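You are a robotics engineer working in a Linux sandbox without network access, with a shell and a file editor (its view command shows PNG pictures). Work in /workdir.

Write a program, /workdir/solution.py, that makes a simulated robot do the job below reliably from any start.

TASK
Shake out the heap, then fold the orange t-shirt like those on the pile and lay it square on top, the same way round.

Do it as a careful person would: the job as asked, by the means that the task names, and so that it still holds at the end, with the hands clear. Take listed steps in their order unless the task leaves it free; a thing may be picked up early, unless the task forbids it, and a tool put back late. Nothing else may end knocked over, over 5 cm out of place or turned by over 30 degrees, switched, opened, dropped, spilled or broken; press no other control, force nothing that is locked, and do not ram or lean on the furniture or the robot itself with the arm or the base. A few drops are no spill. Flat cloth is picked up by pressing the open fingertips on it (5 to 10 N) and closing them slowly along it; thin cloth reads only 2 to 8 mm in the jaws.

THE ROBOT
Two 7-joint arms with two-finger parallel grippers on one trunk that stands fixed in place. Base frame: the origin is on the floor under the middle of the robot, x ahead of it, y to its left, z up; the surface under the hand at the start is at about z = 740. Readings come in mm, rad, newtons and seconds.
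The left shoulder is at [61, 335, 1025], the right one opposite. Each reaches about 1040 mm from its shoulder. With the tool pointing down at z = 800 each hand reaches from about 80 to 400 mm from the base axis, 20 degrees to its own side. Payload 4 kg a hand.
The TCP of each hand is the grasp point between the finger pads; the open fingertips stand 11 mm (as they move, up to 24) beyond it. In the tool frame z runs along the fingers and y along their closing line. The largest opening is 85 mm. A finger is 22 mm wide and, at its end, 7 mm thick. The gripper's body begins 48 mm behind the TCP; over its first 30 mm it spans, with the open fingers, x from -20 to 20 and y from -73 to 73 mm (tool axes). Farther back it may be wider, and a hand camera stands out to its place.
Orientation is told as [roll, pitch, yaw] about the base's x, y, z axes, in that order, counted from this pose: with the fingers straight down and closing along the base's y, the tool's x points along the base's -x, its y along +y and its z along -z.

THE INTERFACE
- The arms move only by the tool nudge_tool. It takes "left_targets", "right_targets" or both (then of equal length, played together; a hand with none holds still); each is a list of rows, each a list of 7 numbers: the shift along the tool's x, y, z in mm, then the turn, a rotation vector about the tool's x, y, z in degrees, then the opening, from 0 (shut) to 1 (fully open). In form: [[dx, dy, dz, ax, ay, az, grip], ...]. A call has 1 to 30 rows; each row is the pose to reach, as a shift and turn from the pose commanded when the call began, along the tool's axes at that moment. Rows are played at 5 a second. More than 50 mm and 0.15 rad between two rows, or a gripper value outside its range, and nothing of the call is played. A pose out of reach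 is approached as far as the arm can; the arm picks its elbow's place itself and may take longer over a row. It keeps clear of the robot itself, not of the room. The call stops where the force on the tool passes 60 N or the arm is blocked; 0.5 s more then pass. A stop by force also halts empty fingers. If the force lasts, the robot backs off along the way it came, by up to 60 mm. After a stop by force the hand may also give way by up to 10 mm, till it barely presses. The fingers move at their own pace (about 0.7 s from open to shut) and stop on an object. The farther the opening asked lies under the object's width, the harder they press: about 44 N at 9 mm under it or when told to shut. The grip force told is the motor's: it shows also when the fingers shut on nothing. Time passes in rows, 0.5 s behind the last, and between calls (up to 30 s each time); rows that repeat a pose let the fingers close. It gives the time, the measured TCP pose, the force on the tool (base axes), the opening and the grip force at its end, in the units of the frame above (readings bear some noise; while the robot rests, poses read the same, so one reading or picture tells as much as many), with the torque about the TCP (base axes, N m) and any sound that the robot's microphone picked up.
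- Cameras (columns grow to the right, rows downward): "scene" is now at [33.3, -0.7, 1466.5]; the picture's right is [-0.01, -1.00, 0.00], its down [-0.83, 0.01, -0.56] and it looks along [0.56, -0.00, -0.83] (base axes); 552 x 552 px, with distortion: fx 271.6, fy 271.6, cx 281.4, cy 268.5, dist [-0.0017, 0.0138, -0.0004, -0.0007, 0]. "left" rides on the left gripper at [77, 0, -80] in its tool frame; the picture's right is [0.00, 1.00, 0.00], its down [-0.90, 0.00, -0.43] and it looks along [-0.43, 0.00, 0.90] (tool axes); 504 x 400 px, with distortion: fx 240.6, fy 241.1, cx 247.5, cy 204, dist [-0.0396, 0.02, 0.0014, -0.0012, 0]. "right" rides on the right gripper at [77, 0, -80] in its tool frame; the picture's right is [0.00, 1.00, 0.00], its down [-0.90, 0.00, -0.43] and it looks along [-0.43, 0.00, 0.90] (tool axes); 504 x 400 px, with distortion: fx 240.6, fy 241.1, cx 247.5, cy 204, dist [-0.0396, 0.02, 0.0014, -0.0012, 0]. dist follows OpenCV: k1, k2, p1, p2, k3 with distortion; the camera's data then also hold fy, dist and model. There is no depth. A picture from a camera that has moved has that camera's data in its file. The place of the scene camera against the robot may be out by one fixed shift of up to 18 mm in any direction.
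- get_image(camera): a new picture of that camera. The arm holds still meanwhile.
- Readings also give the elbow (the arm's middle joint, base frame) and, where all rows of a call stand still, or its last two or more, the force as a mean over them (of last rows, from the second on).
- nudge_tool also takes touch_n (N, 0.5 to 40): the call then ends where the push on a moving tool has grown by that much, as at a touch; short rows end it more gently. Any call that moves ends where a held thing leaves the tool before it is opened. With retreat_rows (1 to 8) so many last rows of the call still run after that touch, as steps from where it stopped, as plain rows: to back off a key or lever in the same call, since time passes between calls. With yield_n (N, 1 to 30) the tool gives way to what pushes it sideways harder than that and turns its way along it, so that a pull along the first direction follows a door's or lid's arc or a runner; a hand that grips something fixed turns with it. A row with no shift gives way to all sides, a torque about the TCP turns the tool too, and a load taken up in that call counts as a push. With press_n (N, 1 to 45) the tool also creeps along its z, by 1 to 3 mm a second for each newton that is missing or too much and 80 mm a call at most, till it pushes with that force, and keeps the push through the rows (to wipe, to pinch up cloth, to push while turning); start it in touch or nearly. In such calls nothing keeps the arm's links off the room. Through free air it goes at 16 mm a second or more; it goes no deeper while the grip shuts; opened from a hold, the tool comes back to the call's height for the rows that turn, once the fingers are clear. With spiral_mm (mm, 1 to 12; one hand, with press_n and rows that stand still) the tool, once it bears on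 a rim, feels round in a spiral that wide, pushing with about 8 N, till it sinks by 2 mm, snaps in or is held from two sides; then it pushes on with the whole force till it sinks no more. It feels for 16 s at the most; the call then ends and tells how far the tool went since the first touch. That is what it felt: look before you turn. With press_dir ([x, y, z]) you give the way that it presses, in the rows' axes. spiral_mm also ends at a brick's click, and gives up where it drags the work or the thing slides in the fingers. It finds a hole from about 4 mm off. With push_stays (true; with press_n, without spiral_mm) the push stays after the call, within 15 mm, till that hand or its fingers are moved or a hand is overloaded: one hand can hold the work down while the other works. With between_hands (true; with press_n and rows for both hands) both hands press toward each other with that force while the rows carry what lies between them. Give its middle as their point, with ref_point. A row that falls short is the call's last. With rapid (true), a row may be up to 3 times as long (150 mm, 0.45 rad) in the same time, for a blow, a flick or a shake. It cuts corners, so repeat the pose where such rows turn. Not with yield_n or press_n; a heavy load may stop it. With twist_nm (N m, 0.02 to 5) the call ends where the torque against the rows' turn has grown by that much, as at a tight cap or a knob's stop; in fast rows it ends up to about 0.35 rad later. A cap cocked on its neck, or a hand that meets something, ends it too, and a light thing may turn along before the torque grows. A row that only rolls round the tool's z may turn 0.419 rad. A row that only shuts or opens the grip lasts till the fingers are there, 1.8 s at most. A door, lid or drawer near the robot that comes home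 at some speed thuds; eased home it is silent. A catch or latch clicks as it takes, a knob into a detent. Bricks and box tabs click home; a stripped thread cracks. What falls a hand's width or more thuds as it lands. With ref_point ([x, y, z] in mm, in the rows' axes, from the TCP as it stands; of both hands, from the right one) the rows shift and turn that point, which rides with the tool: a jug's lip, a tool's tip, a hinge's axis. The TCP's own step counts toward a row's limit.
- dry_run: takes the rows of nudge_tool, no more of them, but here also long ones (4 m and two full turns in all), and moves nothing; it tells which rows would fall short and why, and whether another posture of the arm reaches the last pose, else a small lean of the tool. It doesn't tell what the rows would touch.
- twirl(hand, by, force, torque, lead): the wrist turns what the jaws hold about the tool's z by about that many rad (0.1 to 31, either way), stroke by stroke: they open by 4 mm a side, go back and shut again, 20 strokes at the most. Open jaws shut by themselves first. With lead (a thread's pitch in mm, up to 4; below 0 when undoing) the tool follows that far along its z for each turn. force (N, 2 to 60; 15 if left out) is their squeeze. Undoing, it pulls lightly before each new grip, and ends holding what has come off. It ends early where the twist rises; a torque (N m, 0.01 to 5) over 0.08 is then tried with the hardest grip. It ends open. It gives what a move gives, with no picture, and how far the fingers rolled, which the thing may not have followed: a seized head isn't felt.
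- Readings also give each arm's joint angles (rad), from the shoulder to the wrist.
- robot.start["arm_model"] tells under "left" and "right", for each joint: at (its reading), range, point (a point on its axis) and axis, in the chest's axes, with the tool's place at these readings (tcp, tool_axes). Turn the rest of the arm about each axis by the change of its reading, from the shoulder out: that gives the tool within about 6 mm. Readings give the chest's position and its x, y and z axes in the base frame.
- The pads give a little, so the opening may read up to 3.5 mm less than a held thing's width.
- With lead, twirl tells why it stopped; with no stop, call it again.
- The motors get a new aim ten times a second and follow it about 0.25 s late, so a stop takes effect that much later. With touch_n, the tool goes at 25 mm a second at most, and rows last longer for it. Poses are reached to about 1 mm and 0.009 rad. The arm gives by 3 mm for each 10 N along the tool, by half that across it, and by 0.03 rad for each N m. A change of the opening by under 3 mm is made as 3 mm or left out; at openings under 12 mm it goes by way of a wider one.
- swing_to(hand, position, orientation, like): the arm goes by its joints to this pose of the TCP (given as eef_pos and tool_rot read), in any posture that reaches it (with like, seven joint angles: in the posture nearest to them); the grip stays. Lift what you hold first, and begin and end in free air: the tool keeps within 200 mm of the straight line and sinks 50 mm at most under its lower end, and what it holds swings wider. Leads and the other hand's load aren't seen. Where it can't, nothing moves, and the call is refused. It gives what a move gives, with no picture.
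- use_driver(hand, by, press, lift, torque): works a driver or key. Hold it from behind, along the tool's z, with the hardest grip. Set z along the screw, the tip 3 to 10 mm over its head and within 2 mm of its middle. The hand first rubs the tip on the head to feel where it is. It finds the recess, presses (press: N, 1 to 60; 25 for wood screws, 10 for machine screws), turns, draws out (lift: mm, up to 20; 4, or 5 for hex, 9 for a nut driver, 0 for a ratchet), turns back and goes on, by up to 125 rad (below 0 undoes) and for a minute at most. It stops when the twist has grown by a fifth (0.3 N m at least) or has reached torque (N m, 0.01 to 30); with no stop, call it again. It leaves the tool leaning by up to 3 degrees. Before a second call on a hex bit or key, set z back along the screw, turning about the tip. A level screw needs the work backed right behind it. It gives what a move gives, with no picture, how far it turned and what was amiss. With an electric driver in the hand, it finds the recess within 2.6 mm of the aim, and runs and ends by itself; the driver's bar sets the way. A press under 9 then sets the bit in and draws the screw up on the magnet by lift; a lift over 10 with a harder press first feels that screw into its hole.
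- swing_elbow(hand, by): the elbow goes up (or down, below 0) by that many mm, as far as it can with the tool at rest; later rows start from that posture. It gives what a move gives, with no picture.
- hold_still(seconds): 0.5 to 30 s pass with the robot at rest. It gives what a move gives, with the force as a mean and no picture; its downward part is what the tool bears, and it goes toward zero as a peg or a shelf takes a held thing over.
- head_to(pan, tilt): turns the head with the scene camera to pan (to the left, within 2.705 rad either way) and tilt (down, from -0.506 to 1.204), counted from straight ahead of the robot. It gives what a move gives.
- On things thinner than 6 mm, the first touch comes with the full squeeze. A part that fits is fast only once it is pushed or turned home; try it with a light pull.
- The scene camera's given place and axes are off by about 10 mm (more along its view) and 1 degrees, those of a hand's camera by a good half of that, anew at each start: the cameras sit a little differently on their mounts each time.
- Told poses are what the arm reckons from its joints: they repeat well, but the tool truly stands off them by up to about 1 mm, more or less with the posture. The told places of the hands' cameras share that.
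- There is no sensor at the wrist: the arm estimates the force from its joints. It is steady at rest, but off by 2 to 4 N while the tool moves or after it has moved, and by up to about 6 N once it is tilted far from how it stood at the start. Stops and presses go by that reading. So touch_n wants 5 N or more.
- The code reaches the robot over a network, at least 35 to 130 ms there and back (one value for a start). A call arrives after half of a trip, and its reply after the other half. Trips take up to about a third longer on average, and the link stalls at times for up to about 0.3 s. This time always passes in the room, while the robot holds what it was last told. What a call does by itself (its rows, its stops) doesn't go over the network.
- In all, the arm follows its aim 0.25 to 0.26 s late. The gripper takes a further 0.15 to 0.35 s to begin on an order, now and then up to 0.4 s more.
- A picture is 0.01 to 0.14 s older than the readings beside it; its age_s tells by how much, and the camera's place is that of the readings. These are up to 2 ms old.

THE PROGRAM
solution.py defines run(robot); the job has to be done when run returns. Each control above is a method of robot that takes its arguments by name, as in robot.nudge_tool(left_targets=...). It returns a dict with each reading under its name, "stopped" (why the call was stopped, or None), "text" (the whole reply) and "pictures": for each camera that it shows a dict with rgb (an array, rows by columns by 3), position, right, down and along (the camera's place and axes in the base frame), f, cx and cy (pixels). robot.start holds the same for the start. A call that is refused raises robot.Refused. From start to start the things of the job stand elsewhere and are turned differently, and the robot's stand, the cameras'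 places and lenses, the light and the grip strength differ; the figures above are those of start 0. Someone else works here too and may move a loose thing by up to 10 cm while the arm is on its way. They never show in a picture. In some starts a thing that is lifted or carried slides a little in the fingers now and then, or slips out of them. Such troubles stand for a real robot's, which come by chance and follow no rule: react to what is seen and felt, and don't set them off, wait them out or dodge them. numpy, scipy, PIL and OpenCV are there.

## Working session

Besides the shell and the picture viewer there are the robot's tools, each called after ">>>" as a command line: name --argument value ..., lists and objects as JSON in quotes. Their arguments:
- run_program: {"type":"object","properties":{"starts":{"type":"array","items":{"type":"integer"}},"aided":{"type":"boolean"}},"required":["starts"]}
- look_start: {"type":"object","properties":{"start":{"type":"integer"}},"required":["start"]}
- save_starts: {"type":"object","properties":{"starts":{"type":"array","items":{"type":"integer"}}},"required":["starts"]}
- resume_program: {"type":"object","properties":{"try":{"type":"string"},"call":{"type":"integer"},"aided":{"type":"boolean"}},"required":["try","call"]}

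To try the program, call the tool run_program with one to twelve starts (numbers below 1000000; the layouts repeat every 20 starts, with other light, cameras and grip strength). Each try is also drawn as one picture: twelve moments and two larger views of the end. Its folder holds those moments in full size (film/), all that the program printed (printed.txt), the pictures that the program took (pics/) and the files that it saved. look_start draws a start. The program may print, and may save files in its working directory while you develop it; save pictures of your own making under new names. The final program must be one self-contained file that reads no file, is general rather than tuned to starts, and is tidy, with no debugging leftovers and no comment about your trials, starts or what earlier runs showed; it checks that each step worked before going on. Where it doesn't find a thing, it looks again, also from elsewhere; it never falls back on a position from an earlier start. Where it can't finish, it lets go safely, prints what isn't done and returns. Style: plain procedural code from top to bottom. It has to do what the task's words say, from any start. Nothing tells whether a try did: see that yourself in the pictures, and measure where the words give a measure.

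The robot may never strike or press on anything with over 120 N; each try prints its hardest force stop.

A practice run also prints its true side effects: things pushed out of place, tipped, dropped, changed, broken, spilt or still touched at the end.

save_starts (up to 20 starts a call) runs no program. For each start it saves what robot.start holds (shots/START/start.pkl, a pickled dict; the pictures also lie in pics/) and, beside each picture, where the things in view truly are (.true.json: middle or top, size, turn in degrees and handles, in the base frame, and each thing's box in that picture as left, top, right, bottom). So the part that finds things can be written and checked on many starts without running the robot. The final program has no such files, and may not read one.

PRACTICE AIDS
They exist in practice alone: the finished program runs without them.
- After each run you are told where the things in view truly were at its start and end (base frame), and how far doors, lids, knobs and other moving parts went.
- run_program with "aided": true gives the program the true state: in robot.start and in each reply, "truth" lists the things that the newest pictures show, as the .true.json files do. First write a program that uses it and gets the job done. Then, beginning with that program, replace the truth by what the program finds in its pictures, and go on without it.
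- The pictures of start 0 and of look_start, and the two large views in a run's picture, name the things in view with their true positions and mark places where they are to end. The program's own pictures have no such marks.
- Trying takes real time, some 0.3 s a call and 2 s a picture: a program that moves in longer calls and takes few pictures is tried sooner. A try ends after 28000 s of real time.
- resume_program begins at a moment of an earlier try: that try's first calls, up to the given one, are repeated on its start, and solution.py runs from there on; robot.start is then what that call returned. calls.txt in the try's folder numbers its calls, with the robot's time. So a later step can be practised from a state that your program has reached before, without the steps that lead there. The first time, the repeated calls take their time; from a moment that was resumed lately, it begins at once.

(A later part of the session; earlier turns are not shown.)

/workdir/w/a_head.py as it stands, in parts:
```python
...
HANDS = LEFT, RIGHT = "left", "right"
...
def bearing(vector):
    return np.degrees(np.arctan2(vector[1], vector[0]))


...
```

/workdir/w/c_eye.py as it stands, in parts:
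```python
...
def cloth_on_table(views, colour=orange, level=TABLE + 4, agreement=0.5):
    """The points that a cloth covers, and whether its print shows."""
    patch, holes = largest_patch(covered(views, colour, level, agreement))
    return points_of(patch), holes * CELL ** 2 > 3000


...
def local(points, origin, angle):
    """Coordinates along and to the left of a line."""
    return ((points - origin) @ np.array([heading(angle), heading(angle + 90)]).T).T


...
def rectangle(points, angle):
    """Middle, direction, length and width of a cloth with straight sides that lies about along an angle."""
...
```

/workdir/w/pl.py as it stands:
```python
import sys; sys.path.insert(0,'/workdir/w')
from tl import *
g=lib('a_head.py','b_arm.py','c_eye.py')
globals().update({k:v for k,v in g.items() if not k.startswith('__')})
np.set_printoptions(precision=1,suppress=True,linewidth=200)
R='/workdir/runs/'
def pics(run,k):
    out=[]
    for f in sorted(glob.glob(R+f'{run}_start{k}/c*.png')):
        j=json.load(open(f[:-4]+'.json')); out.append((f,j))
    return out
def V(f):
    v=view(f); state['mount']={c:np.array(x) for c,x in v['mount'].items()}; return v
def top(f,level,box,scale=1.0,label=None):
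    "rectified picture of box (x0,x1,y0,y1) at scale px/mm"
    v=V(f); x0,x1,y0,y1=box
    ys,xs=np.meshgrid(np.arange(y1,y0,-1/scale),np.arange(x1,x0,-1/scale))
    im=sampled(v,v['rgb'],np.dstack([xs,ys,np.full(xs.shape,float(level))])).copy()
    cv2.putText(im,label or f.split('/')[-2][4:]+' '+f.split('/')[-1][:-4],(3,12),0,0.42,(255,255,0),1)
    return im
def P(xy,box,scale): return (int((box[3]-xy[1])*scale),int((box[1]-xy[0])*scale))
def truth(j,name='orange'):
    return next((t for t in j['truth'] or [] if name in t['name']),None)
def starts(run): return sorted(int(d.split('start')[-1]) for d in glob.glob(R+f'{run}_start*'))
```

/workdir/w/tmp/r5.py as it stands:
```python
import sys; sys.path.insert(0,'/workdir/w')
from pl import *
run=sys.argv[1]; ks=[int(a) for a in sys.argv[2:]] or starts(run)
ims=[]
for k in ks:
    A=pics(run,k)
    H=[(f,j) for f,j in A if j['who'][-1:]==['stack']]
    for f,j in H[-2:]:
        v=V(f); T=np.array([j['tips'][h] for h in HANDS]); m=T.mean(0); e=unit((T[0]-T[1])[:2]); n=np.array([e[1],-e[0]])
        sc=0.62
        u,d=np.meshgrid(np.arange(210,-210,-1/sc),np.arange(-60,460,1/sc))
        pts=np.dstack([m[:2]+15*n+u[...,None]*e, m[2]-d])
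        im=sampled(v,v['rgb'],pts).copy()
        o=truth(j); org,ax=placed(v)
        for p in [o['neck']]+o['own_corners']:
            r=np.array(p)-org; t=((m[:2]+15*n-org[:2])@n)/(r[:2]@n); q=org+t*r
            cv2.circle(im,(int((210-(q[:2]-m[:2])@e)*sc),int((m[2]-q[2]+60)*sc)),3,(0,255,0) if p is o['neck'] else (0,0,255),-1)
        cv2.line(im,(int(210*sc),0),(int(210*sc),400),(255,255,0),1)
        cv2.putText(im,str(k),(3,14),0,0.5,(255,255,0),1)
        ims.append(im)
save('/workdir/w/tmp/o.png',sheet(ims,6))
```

View /workdir/w/tmp/o1.png

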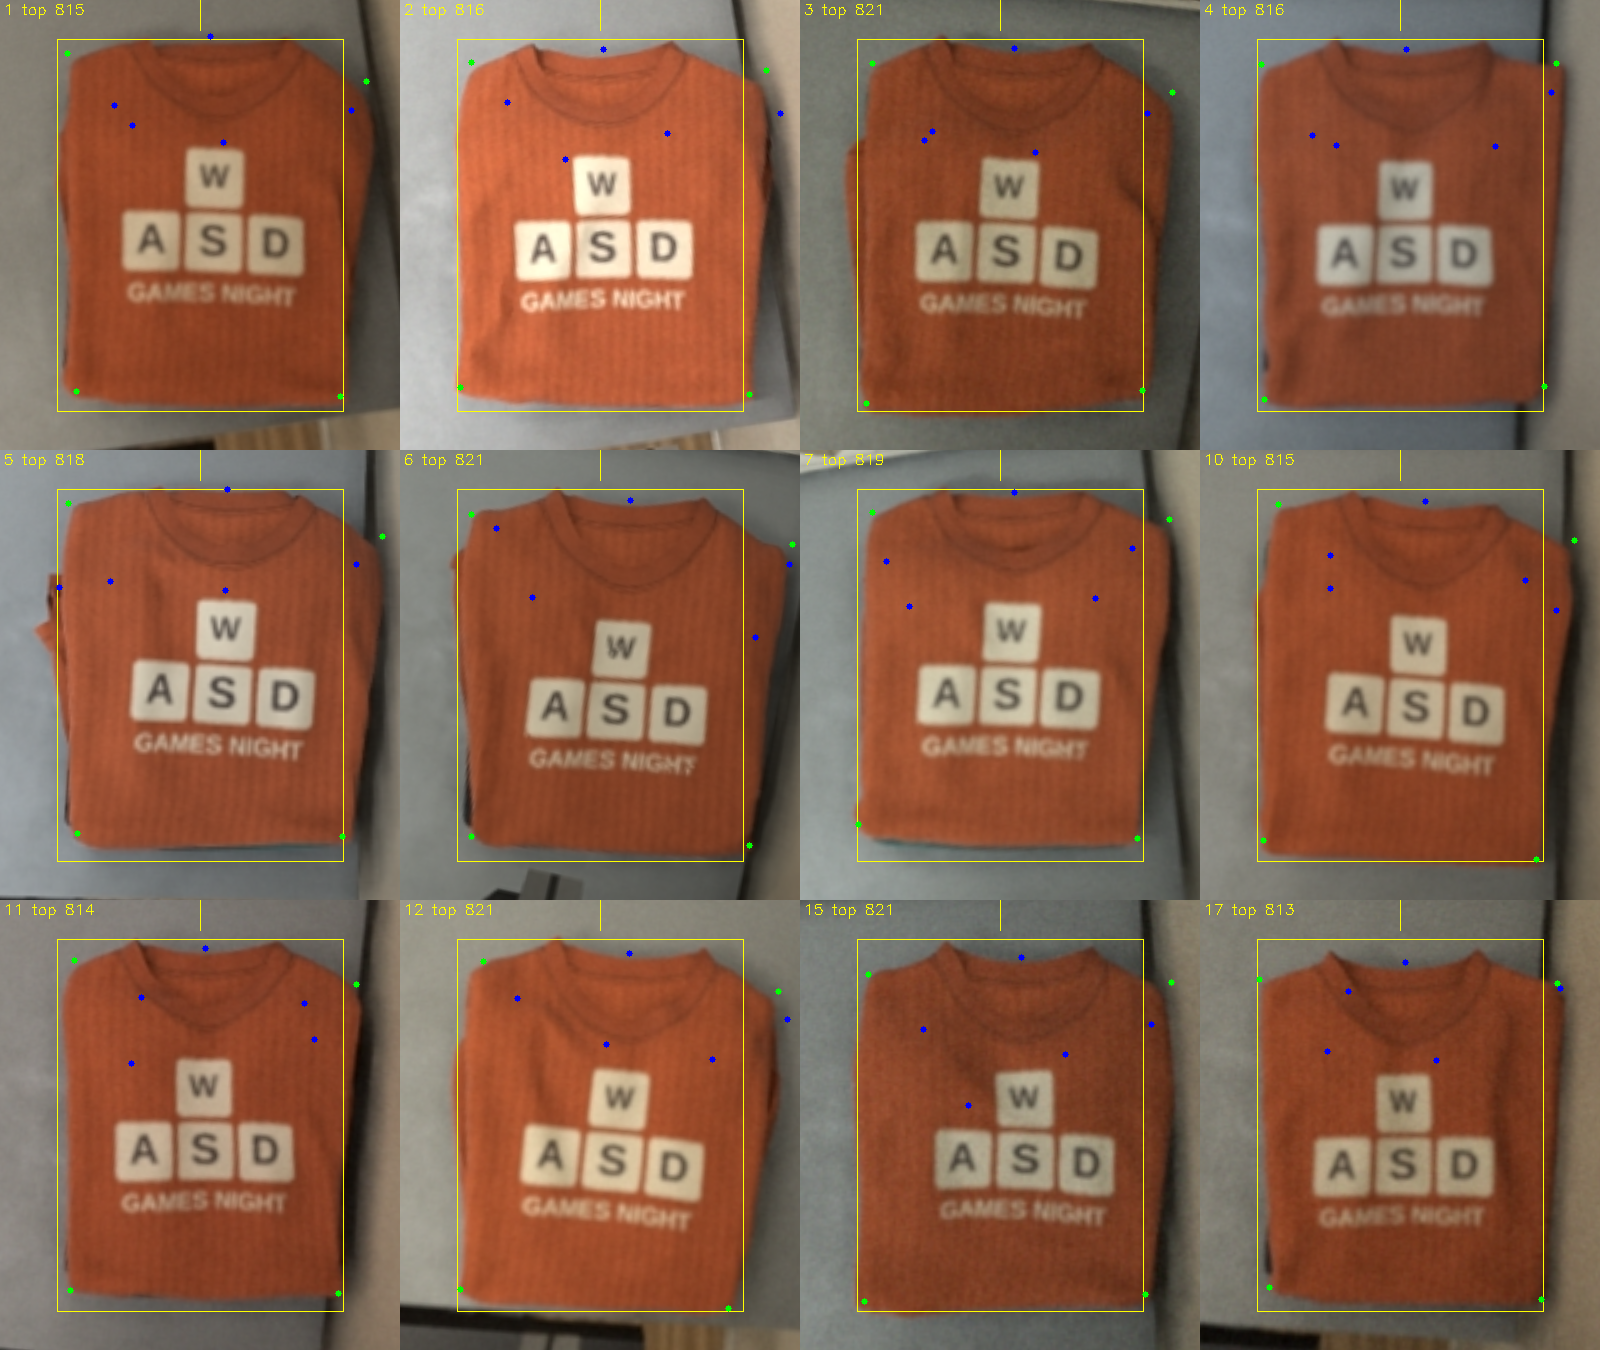

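View /workdir/w/tmp/o.png

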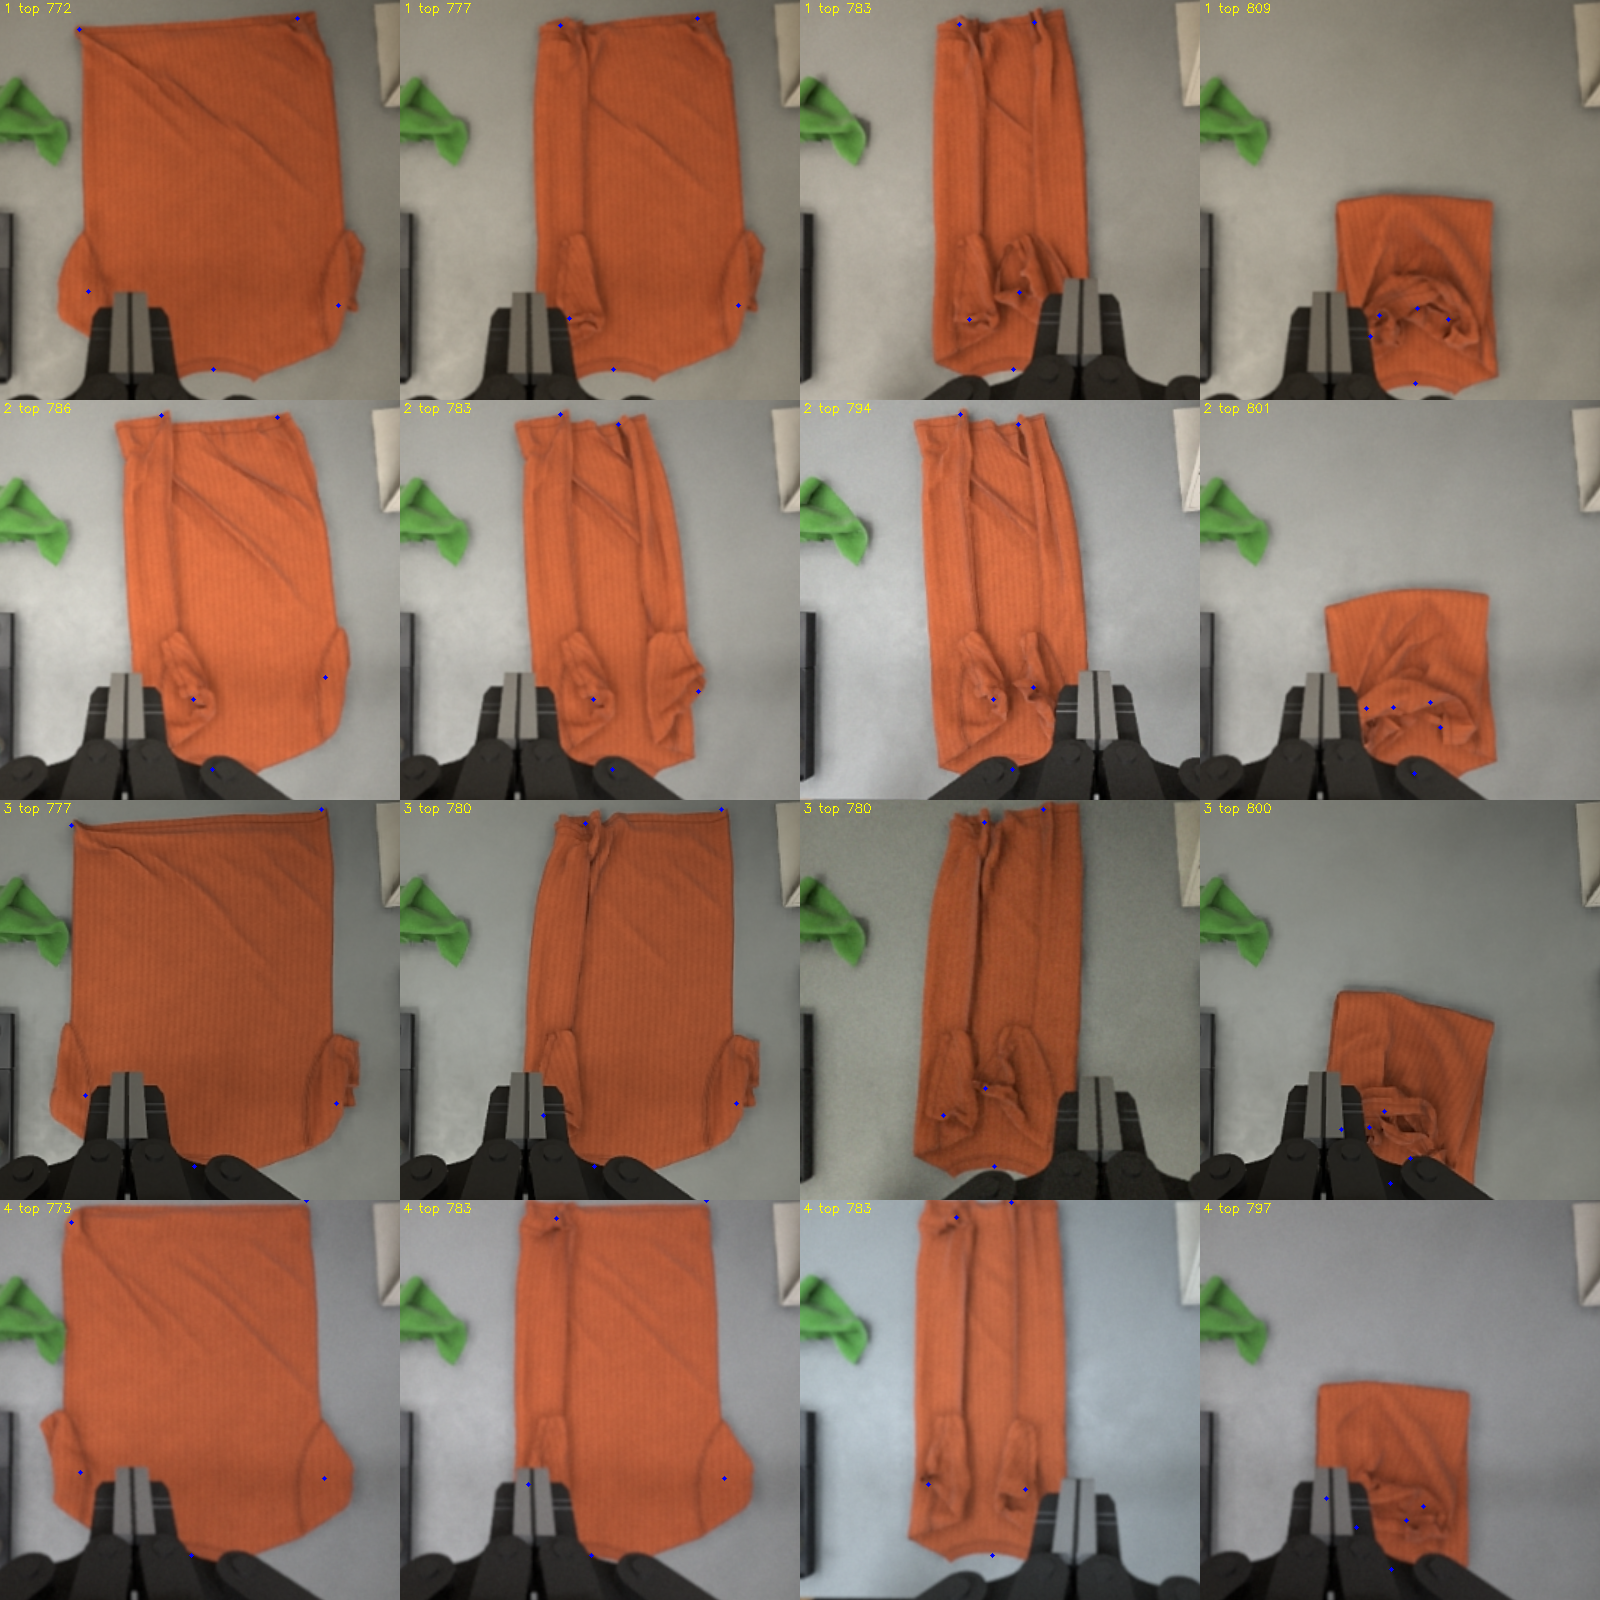

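```bash
cd /workdir/w; cat > tmp/r7.py <<'E'
import sys,re; sys.path.insert(0,'/workdir/w')
from pl import *
run=sys.argv[1]; ks=[int(a) for a in sys.argv[2:]] or starts(run)
for k in ks:
    A=pics(run,k)
    S=[(f,j) for f,j in A if j['who'][-1:]==['survey']]
    t=[truth(jj,'teal') for _,jj in A if truth(jj,'teal')][-1]; c=np.array(t['centre'][:2]); pa=t['yaw']+90
    st=cloth_on_table([V(f) for f,j in S[-6:-3]],level=748,agreement=0.9)[0]; m0,a0,l0,w0=rectangle(st,0)
    def row(o,m,a): return str([int(local(np.array(p[:2]),m,a)[1]) for p in o['own_corners'][:2]+[o['neck']]]).replace(' ','')
    out=f"{k:2d} strip {row(truth(S[-4][1]),m0,a0)} packet {row(truth(S[-1][1]),m0,a0)}"
    for f,j in A:
        if j['who'][-1:]==['stack']:
            T=np.array([j['tips'][h] for h in HANDS]); a=bearing(T[0]-T[1])-90
            if T[0,1]>0: out+=' hang '+row(truth(j),T.mean(0)[:2],a0)
            elif T[0,2]>900: out+=' over '+row(truth(j),T.mean(0)[:2],pa)
            else: out+=' LAID '+row(truth(j),c,pa)
    print(out)
E
python tmp/r7.py 011; echo; python tmp/r7.py 010; sed -i 's/for f,j in H\[-2:\]:/for f,j in H[:2]:/' tmp/r5.py; python tmp/r5.py 011
```

```text
 1 strip [83,-55,2] packet [63,-65,0] hang [95,-73,2] over [84,-120,10] LAID [79,-147,-15] over [81,-134,4] LAID [85,-152,-10]
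 2 strip [52,-53,10] packet [86,-47,6] hang [113,-132,15] over [85,-166,13] LAID [92,-180,-3]
 3 strip [58,-49,-6] packet [46,-34,0] hang [98,-93,-1] over [61,-140,-10] LAID [67,-147,-14]
 4 strip [62,-40,-3] packet [63,-30,-1] hang [113,-70,-1] over [72,-146,-26] LAID [87,-155,-11] over [83,-163,-12] LAID [86,-153,-3] over [77,-155,-12] LAID [87,-151,-6]
 5 strip [87,-65,-7] packet [82,-55,-7] hang [98,-89,-15] over [78,-144,-24] LAID [72,-151,-37] over [73,-167,-24] LAID [80,-150,-30] over [69,-174,-31] LAID [90,-156,-27]
 6 strip [55,-72,0] packet [47,-64,-1] hang [90,-96,-1] over [67,-171,-27] LAID [77,-193,-21] over [89,-180,-28] LAID [109,-176,-20] over [100,-181,-31] LAID [103,-188,-30]
 7 strip [89,-68,-12] packet [86,-24,-12] hang [131,-62,0] over [100,-121,-1] LAID [113,-132,-14]
10 strip [28,-24,0] packet [49,-20,-1] hang [96,-74,0] over [64,-122,-21] LAID [69,-126,-25]
11 strip [45,-31,0] packet [69,-38,4] hang [73,-60,5] over [47,-97,6] LAID [37,-112,-8] over [53,-105,4] LAID [58,-104,-4]
12 strip [46,-36,1] packet [53,-24,4] hang [107,-90,-7] over [80,-151,-29] LAID [82,-186,-24]
15 strip [43,-49,-12] packet [58,-50,-12] hang [88,-64,1] over [70,-125,-13] LAID [76,-150,-20]
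17 strip [49,-41,2] packet [22,-28,2] hang [61,-87,7] over [41,-162,3] LAID [28,-161,-13] over [37,-171,-3] LAID [44,-165,-9] over [37,-175,-6] LAID [51,-159,-6]

 0 strip [62,-80,-4] packet [43,-64,-4] hang [75,-59,28] over [59,-91,24]
 4 strip [74,-50,-4] packet [55,-31,-5] hang [124,-53,-8] over [79,-128,-26]
 8 strip [37,-32,11] packet [17,-30,7] hang [45,-65,5] over [13,-89,11]
 9 strip [19,-37,-3] packet [9,-8,0] hang [88,-43,-2] over [47,-115,-10]
12 strip [73,-73,-10] packet [48,-38,-7] hang [62,-69,19] over [37,-79,27]
13 strip [39,-45,-22] packet [49,-30,-26] hang [73,-65,14] over [44,-105,-1]
14 strip [61,-26,-6] packet [26,-45,-6] hang [46,-11,24] over [25,-37,20]
15 strip [50,-45,-16] packet [38,-16,-16] hang [52,-41,9] over [46,-93,-18]
16 strip [39,-38,2] packet [75,-32,6] hang [95,-75,0] over [69,-104,-3]
17 strip [73,-92,-5] packet [24,-80,-4] hang [46,-63,-5] over [40,-132,-18]
18 strip [68,-58,1] packet [59,-35,1] hang [78,-31,29] over [74,-75,16]
19 strip [6,-30,-4] packet [47,-16,-4] hang [32,-71,15] over [12,-86,9]
```

View /workdir/w/tmp/o.png

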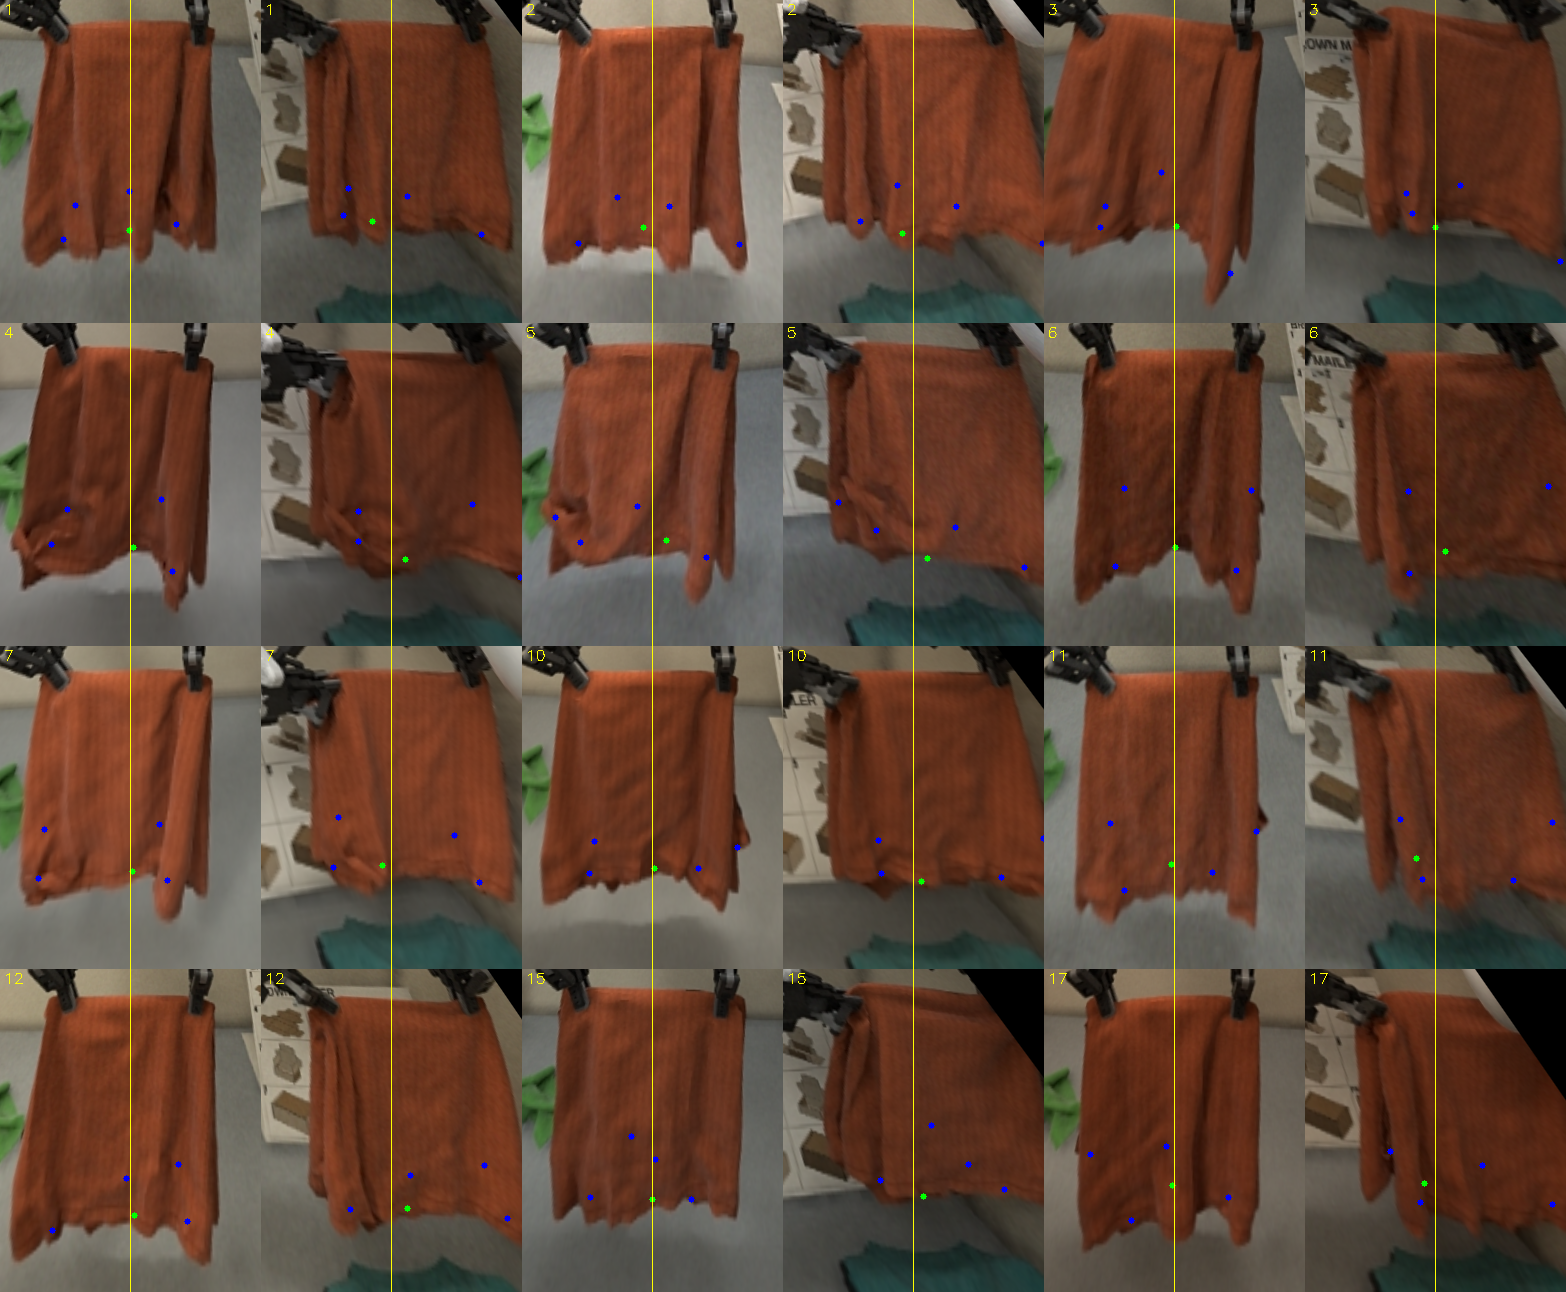

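```bash
cd /workdir/runs; awk '/^def fold_across/,/^KEYS/' 009_start0/solution.py | head -130; grep -h -i "variant\|mode" 009_start*/printed.txt; cd ../w; python tmp/r1.py 009 >/dev/null 2>&1; ls tmp
```

```text
def fold_across(points):
    """Turn the hem over onto the back, so that the packet is as long as the pile."""
    middle, angle, length, width = rectangle(points, 0)
    along, across = local(points, middle, angle)
    end = 1 if MODE == "G" else -1
    crease = -length / 2 + state["pile"][2] + 10 + end * BEND
    poses = {}
    for hand in HANDS:
        side = SIDE[hand]
        last = end * ((end * along[abs(across - side * (width / 2 - 40)) < 15]).max() - (22 if end > 0 else 55))
        edge = (side * across[abs(along - last) < 8]).max()
        poses[hand] = pinch_pose(hand, [*placed_on(middle, angle, last, side * (edge - (24 if end > 0 else 30))), TABLE + 16], angle, 0.5)
    move({hand: pose + [0, 0, 170, 0, 0, 0, 0] for hand, pose in poses.items()})
    pinch(poses, {hand: -SIDE[hand] * heading(angle + 90) for hand in HANDS})
    ways = {}
    for hand in HANDS:
        start = tips(hand)[:2]
        reach = local(start, middle, angle)[0] - crease
        ways[hand] = [tips_at(hand, [*placed_on(start, angle, reach * (np.cos(turn) - 1), SIDE[hand] * 2),
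                                     TABLE + 8 + 27 * turn / np.pi + 0.7 * abs(reach) * np.sin(turn)])
                      for turn in np.radians([30, 60, 90, 120, 150, 180])]
    move(ways, 220)
    let_go(HANDS, 0.3)
    move({hand: [shifted(hand, [*(-15 * end * heading(angle)), 12]), shifted(hand, [*(-15 * end * heading(angle)), 90])] for hand in HANDS}, 240)
    return cloth_on_table(survey(), level=TABLE + 14)[0]


def take_crease(points):
    """Pinch the packet at both ends of its crease and lift it; returns where the fingers hold it and its length."""
    middle, angle, length, width = rectangle(points, 0)
    along, across = local(points, middle, angle)
    end = 1 if MODE == "G" else -1
    poses, anchors = {}, {}
    for hand in HANDS:
        side = SIDE[hand]
        y = side * (width / 2 - 36)
        edge = (end * along[abs(across - y) < 12]).max()
        if GRIP == "across":
            spot = placed_on(middle, angle, end * (edge - 18), side * (width / 2 - 26))
            poses[hand] = pinch_pose(hand, [*spot, TABLE + 18], angle, 0.55)
            anchors[hand] = -side * heading(angle + 90)
        else:
            spot = placed_on(middle, angle, end * (edge - (15 if GRIP == "edge" else 32)), y)
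            lean = -end * (8 if GRIP == "edge" else 0) * heading(angle) + {LEFT: -22, RIGHT: 0}[hand] * heading(angle + 90)
            poses[hand] = tips_at(hand, [*spot, TABLE + (12 if GRIP == "edge" else 18)], angle - side * 90, 0.6, lean)
            anchors[hand] = -end * heading(angle)
    move({hand: pose + [0, SIDE[hand] * 30, 170, 0, 0, 0, 0] for hand, pose in poses.items()})
    pinch(poses, anchors)
    dev("pinched")
    grips = {hand: np.subtract(local(tips(hand)[:2], middle, angle), [end * length / 2, 0]) * [-end, 1] for hand in HANDS}
    yaws = {hand: state["pose"][hand][5] - angle for hand in HANDS}
    below = length - np.mean([grips[hand][0] for hand in HANDS])
    move({hand: [shifted(hand, [*(-end * back * heading(angle)), up]) for back, up in
                 ((0, 50), (30, 190), (60, below + state["pile top"] - TABLE + 50))] for hand in HANDS}, 240, rest=2)
    return grips, yaws, length


def stack(points):
    """Carry the packet by its crease and lay it on the pile, collar first."""
    state["pile"] = middle, angle, _, _ = rectangle(cloth_on_table(look_at_pile(), teal, state["pile top"])[0], state["pile"][1])
    grips, yaws, length = take_crease(points)
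    dev("strip hangs")
    inset = np.mean([grips[hand][0] for hand in HANDS])
    below, last = length - inset, inset - length / 2
    leans = {LEFT: (0, -30), RIGHT: (0, -np.clip((-460 - middle[1]) / 4, 0, 20))}

    def way(stops):
        return {hand: [tips_at(hand, [*placed_on(middle, angle, along, grips[hand][1] + SIDE[hand] * 2), state["pile top"] + height],
                               angle + yaws[hand], lean=leans[hand]) for along, height in stops] for hand in HANDS}

    move(way([(length / 2 + 5, below + 40)]), 220, rest=5)
    dev("over pile")
    move(way([(length / 2 - 15, below - 15), (last + 60, 65), (last + 12, 32), (last, 22)]), 160)
    dev("top laid")
    if MODE == "F":
        unpinch(inwards() if GRIP == "across" else {hand: heading(angle) for hand in HANDS}, 0.55)
        sweep = 0 * heading(angle)
    else:
        let_go(HANDS, 0.3)
        sweep = -30 * heading(angle)
    dev("released")
    move({hand: [shifted(hand, [*sweep, 2]), shifted(hand, [*sweep, 45]), shifted(hand, (70, 0, 110))] for hand in HANDS}, 150)
    state["pats"] = way([(last, 80), (last, 30)])


def faults():
    """What is wrong with the shirt on the pile."""
    middle, angle, length, width = state["pile"]
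    points, printed = cloth_on_table(look_at_pile(), level=state["pile top"] + 14)
    along, across = local(points, middle, angle)
    overhang = np.array([along.max(), -along.min(), across.max(), -across.min()]) - np.repeat([length, width], 2) / 2
    dev(f"overhang {overhang} fill {len(points) * CELL ** 2 / (np.ptp(along) * np.ptp(across)):.2f} printed {printed}")
    found = []
    if not printed:
        found.append("its front is not on top")
    if abs(overhang).max() > 25 or max(abs(overhang[:2].sum()), abs(overhang[2:].sum())) > 25:
        found.append("it does not match the edges of the pile")
    return found


def run(robot):
    wake_up(robot)
    for _ in range(ROUNDS):
        try:
            stack(fold_across(fold_sides(*open_out())))
            amiss = faults()
            dev("pat")
        except Trouble as trouble:
            amiss = [str(trouble)]
            let_go(HANDS)
        if not amiss:
            print("The shirt is folded and lies on the pile.")
            return
        print("Not done:", "; ".join(amiss))

KEYS = {(449, 102): 0, (441, 132): 1, (436, 145): 2, (452, 84): 3, (408, 213): 4, (446, 112): 5, (430, 162): 6, (432, 156): 7, (506, 199): 8, (444, 118): 9, (448, 102): 10, (447, 110): 11, (438, 140): 12, (426, 174): 13, (434, 152): 14, (453, 84): 15, (437, 144): 16, (427, 168): 17, (428, 166): 18, (440, 134): 19}
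variant 0 G edge True
variant 1 G across False
variant 10 G across True
variant 11 F across False
variant 19 G edge False
variant 2 F edge True
variant 3 F across False
variant 4 G edge True
variant 5 G on False
variant 6 F on True
variant 7 F edge False
variant 8 G edge True
c001_scene.json
c001_scene.png
c004_left.json
c004_left.png
c005_left.json
c005_left.png
c005_right.json
c005_right.png
c006_right.json
c006_right.png
c008_left.json
c008_left.png
c009_right.json
c009_right.png
c010_scene.json
c010_scene.png
c011_left.json
c011_left.png
c011_right.json
c011_right.png
c011_scene.json
c011_scene.png
c012_right.json
c012_right.png
c013_scene.json
c013_scene.png
c015_left.json
c015_left.png
c015_scene.json
c015_scene.png
c016_left.json
c016_left.png
c016_right.json
c016_right.png
c017_left.json
c017_left.png
c017_right.json
c017_right.png
c017_scene.json
c017_scene.png
c018_right.json
c018_right.png
c018_scene.json
c018_scene.png
c020_scene.json
c020_scene.png
c021_left.json
c021_left.png
c022_right.json
c022_right.png
c024_left.json
c024_left.png
c025_left.json
c025_left.png
c025_scene.json
c025_scene.png
c028_left.json
c028_left.png
c029_right.json
c029_right.png
c030_left.json
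c030_left.png
c030_right.json
c030_right.png
c031_left.json
c031_left.png
c031_right.json
c031_right.png
c033_scene.json
c033_scene.png
c034_right.json
c034_right.png
c035_right.json
c035_right.png
c036_left.json
c036_left.png
c036_right.json
c036_right.png
c037_left.json
c037_left.png
c037_right.json
c037_right.png
c038_right.json
c038_right.png
c039_left.json
c039_left.png
c039_scene.json
c039_scene.png
c040_left.json
c040_left.png
c040_right.json
c040_right.png
c041_right.json
c041_right.png
c042_left.json
c042_left.png
c042_right.json
c042_right.png
c043_right.json
c043_right.png
c045_left.json
c045_left.png
c046_left.json
c046_left.png
c047_left.json
c047_left.png
c047_right.json
c047_right.png
c049_scene.json
c049_scene.png
c050_right.json
c050_right.png
c051_left.json
c051_left.png
c051_scene.json
c051_scene.png
c052_left.json
c052_left.png
c052_right.json
c052_right.png
c053_right.json
c053_right.png
c053_scene.json
c053_scene.png
c054_left.json
c054_left.png
c054_right.json
c054_right.png
c055_right.json
c055_right.png
c055_scene.json
c055_scene.png
c056_left.json
c056_left.png
c056_right.json
c056_right.png
c057_left.json
c057_left.png
c057_right.json
c057_right.png
c058_right.json
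c058_right.png
c058_scene.json
c058_scene.png
c059_left.json
c059_left.png
c059_scene.json
c059_scene.png
c060_left.json
c060_left.png
c060_right.json
c060_right.png
c061_right.json
c061_right.png
c061_scene.json
c061_scene.png
c062_right.json
c062_right.png
c062_scene.json
c062_scene.png
c064_right.json
c064_right.png
c066_left.json
c066_left.png
c067_right.json
c067_right.png
c070_left.json
c070_left.png
c071_left.json
c071_left.png
c071_right.json
c071_right.png
c072_right.json
c072_right.png
c072_scene.json
c072_scene.png
c073_left.json
c073_left.png
c073_scene.json
c073_scene.png
c074_left.json
c074_left.png
c074_right.json
c074_right.png
c075_right.json
c075_right.png
c075_scene.json
c075_scene.png
c076_scene.json
c076_scene.png
c084_left.json
c084_left.png
c085_right.json
c085_right.png
c086_left.json
c086_left.png
c086_scene.json
c086_scene.png
c087_right.json
c087_right.png
c088_scene.json
c088_scene.png
c089_left.json
c089_left.png
c090_left.json
c090_left.png
c090_right.json
c090_right.png
c091_left.json
c091_left.png
c091_right.json
c091_right.png
c091_scene.json
c091_scene.png
c092_right.json
c092_right.png
c092_scene.json
c092_scene.png
c093_scene.json
c093_scene.png
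c094_left.json
c094_left.png
c095_right.json
c095_right.png
c096_scene.json
c096_scene.png
c097_left.json
c097_left.png
c098_right.json
c098_right.png
c099_left.json
c099_left.png
c099_scene.json
c099_scene.png
c100_left.json
c100_left.png
c100_right.json
c100_right.png
c101_left.json
c101_left.png
c101_right.json
c101_right.png
c101_scene.json
c101_scene.png
c102_left.json
c102_left.png
c102_right.json
c102_right.png
c102_scene.json
c102_scene.png
c103_right.json
c103_right.png
c103_scene.json
c103_scene.png
c104_left.json
c104_left.png
c104_scene.json
c104_scene.png
c105_right.json
c105_right.png
c106_scene.json
c106_scene.png
c107_left.json
c107_left.png
c108_left.json
c108_left.png
c108_right.json
c108_right.png
c109_right.json
c109_right.png
c109_scene.json
c109_scene.png
c110_left.json
c110_left.png
c110_scene.json
c110_scene.png
c111_left.json
c111_left.png
c111_right.json
c111_right.png
c112_right.json
c112_right.png
c112_scene.json
c112_scene.png
c113_left.json
c113_left.png
c113_scene.json
c113_scene.png
c114_left.json
c114_left.png
c114_right.json
c114_right.png
c114_scene.json
c114_scene.png
c115_right.json
c115_right.png
c115_scene.json
c115_scene.png
c116_scene.json
c116_scene.png
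c117_scene.json
c117_scene.png
c118_left.json
c118_left.png
c118_scene.json
c118_scene.png
c119_right.json
c119_right.png
c119_scene.json
c119_scene.png
c120_left.json
c120_left.png
c120_scene.json
c120_scene.png
c121_left.json
c121_left.png
c121_right.json
c121_right.png
c122_left.json
c122_left.png
c122_right.json
c122_right.png
c122_scene.json
c122_scene.png
c123_left.json
c123_left.png
c123_right.json
c123_right.png
c123_scene.json
c123_scene.png
c124_left.json
c124_left.png
c124_right.json
c124_right.png
c124_scene.json
c124_scene.png
c125_right.json
c125_right.png
c125_scene.json
c125_scene.png
c126_left.json
c126_left.png
c126_right.json
c126_right.png
c126_scene.json
c126_scene.png
c127_left.json
c127_left.png
c127_right.json
c127_right.png
c128_left.json
c128_left.png
c128_right.json
c128_right.png
c129_left.json
c129_left.png
c129_right.json
c129_right.png
c129_scene.json
c129_scene.png
c130_left.json
c130_left.png
c130_right.json
c130_right.png
c131_left.json
c131_left.png
c131_right.json
c131_right.png
c131_scene.json
c131_scene.png
c132_left.json
c132_left.png
c132_right.json
c132_right.png
c132_scene.json
c132_scene.png
c133_left.json
c133_left.png
c133_right.json
c133_right.png
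c133_scene.json
c133_scene.png
c134_left.json
c134_left.png
c134_right.json
c134_right.png
c134_scene.json
c134_scene.png
c135_right.json
c135_right.png
c135_scene.json
c135_scene.png
c136_left.json
c136_left.png
c136_scene.json
c136_scene.png
c137_left.json
c137_left.png
c137_right.json
c137_right.png
c137_scene.json
c137_scene.png
c138_left.json
c138_left.png
c138_right.json
c138_right.png
c138_scene.json
c138_scene.png
c139_left.json
c139_left.png
c139_right.json
c139_right.png
c139_scene.json
c139_scene.png
c140_left.json
c140_left.png
c140_right.json
c140_right.png
c140_scene.json
c140_scene.png
c141_left.json
c141_left.png
c141_right.json
c141_right.png
c141_scene.json
c141_scene.png
c142_left.json
c142_left.png
c142_right.json
c142_right.png
c142_scene.json
c142_scene.png
c143_left.json
c143_left.png
c143_right.json
c143_right.png
c144_left.json
c144_left.png
c144_right.json
c144_right.png
c145_right.json
c145_right.png
c146_left.json
c146_left.png
c146_right.json
c146_right.png
c146_scene.json
c146_scene.png
c147_left.json
c147_left.png
c147_right.json
c147_right.png
c148_left.json
c148_left.png
c148_right.json
c148_right.png
c148_scene.json
c148_scene.png
c149_left.json
c149_left.png
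c149_right.json
c149_right.png
c149_scene.json
c149_scene.png
c150_left.json
c150_left.png
c150_right.json
c150_right.png
c150_scene.json
c150_scene.png
c151_right.json
c151_right.png
c151_scene.json
c151_scene.png
c152_scene.json
c152_scene.png
c153_left.json
c153_left.png
c153_right.json
c153_right.png
c154_right.json
c154_right.png
c155_left.json
c155_left.png
c155_right.json
c155_right.png
c155_scene.json
c155_scene.png
c156_left.json
c156_left.png
c156_right.json
c156_right.png
c157_left.json
c157_left.png
c157_right.json
c157_right.png
c157_scene.json
c157_scene.png
c158_left.json
c158_left.png
c158_right.json
c158_right.png
c158_scene.json
c158_scene.png
c159_left.json
c159_left.png
c159_right.json
c159_right.png
c159_scene.json
c159_scene.png
c160_right.json
c160_right.png
c160_scene.json
c160_scene.png
c161_scene.json
c161_scene.png
d0
d1
d10
d11
d12
d13
d14
d15
d16
d18
d19
d2
d3
d4
d5
d6
d7
d8
dry.sh
f5.py
f6.py
f7.py
flats.pkl
h1.py
h2.py
l1.py
log.txt
n1.py
n2.py
o.png
o0.png
o1.png
o2.png
p1.py
p2.py
p3.py
p4.py
p5.py
piles.txt
q1.py
q2.py
q3.py
q4.py
q5.py
q6.py
r1.py
r2.py
r3.py
r4.py
r5.py
r6.py
r7.py
solution_008.py
v1.py
```

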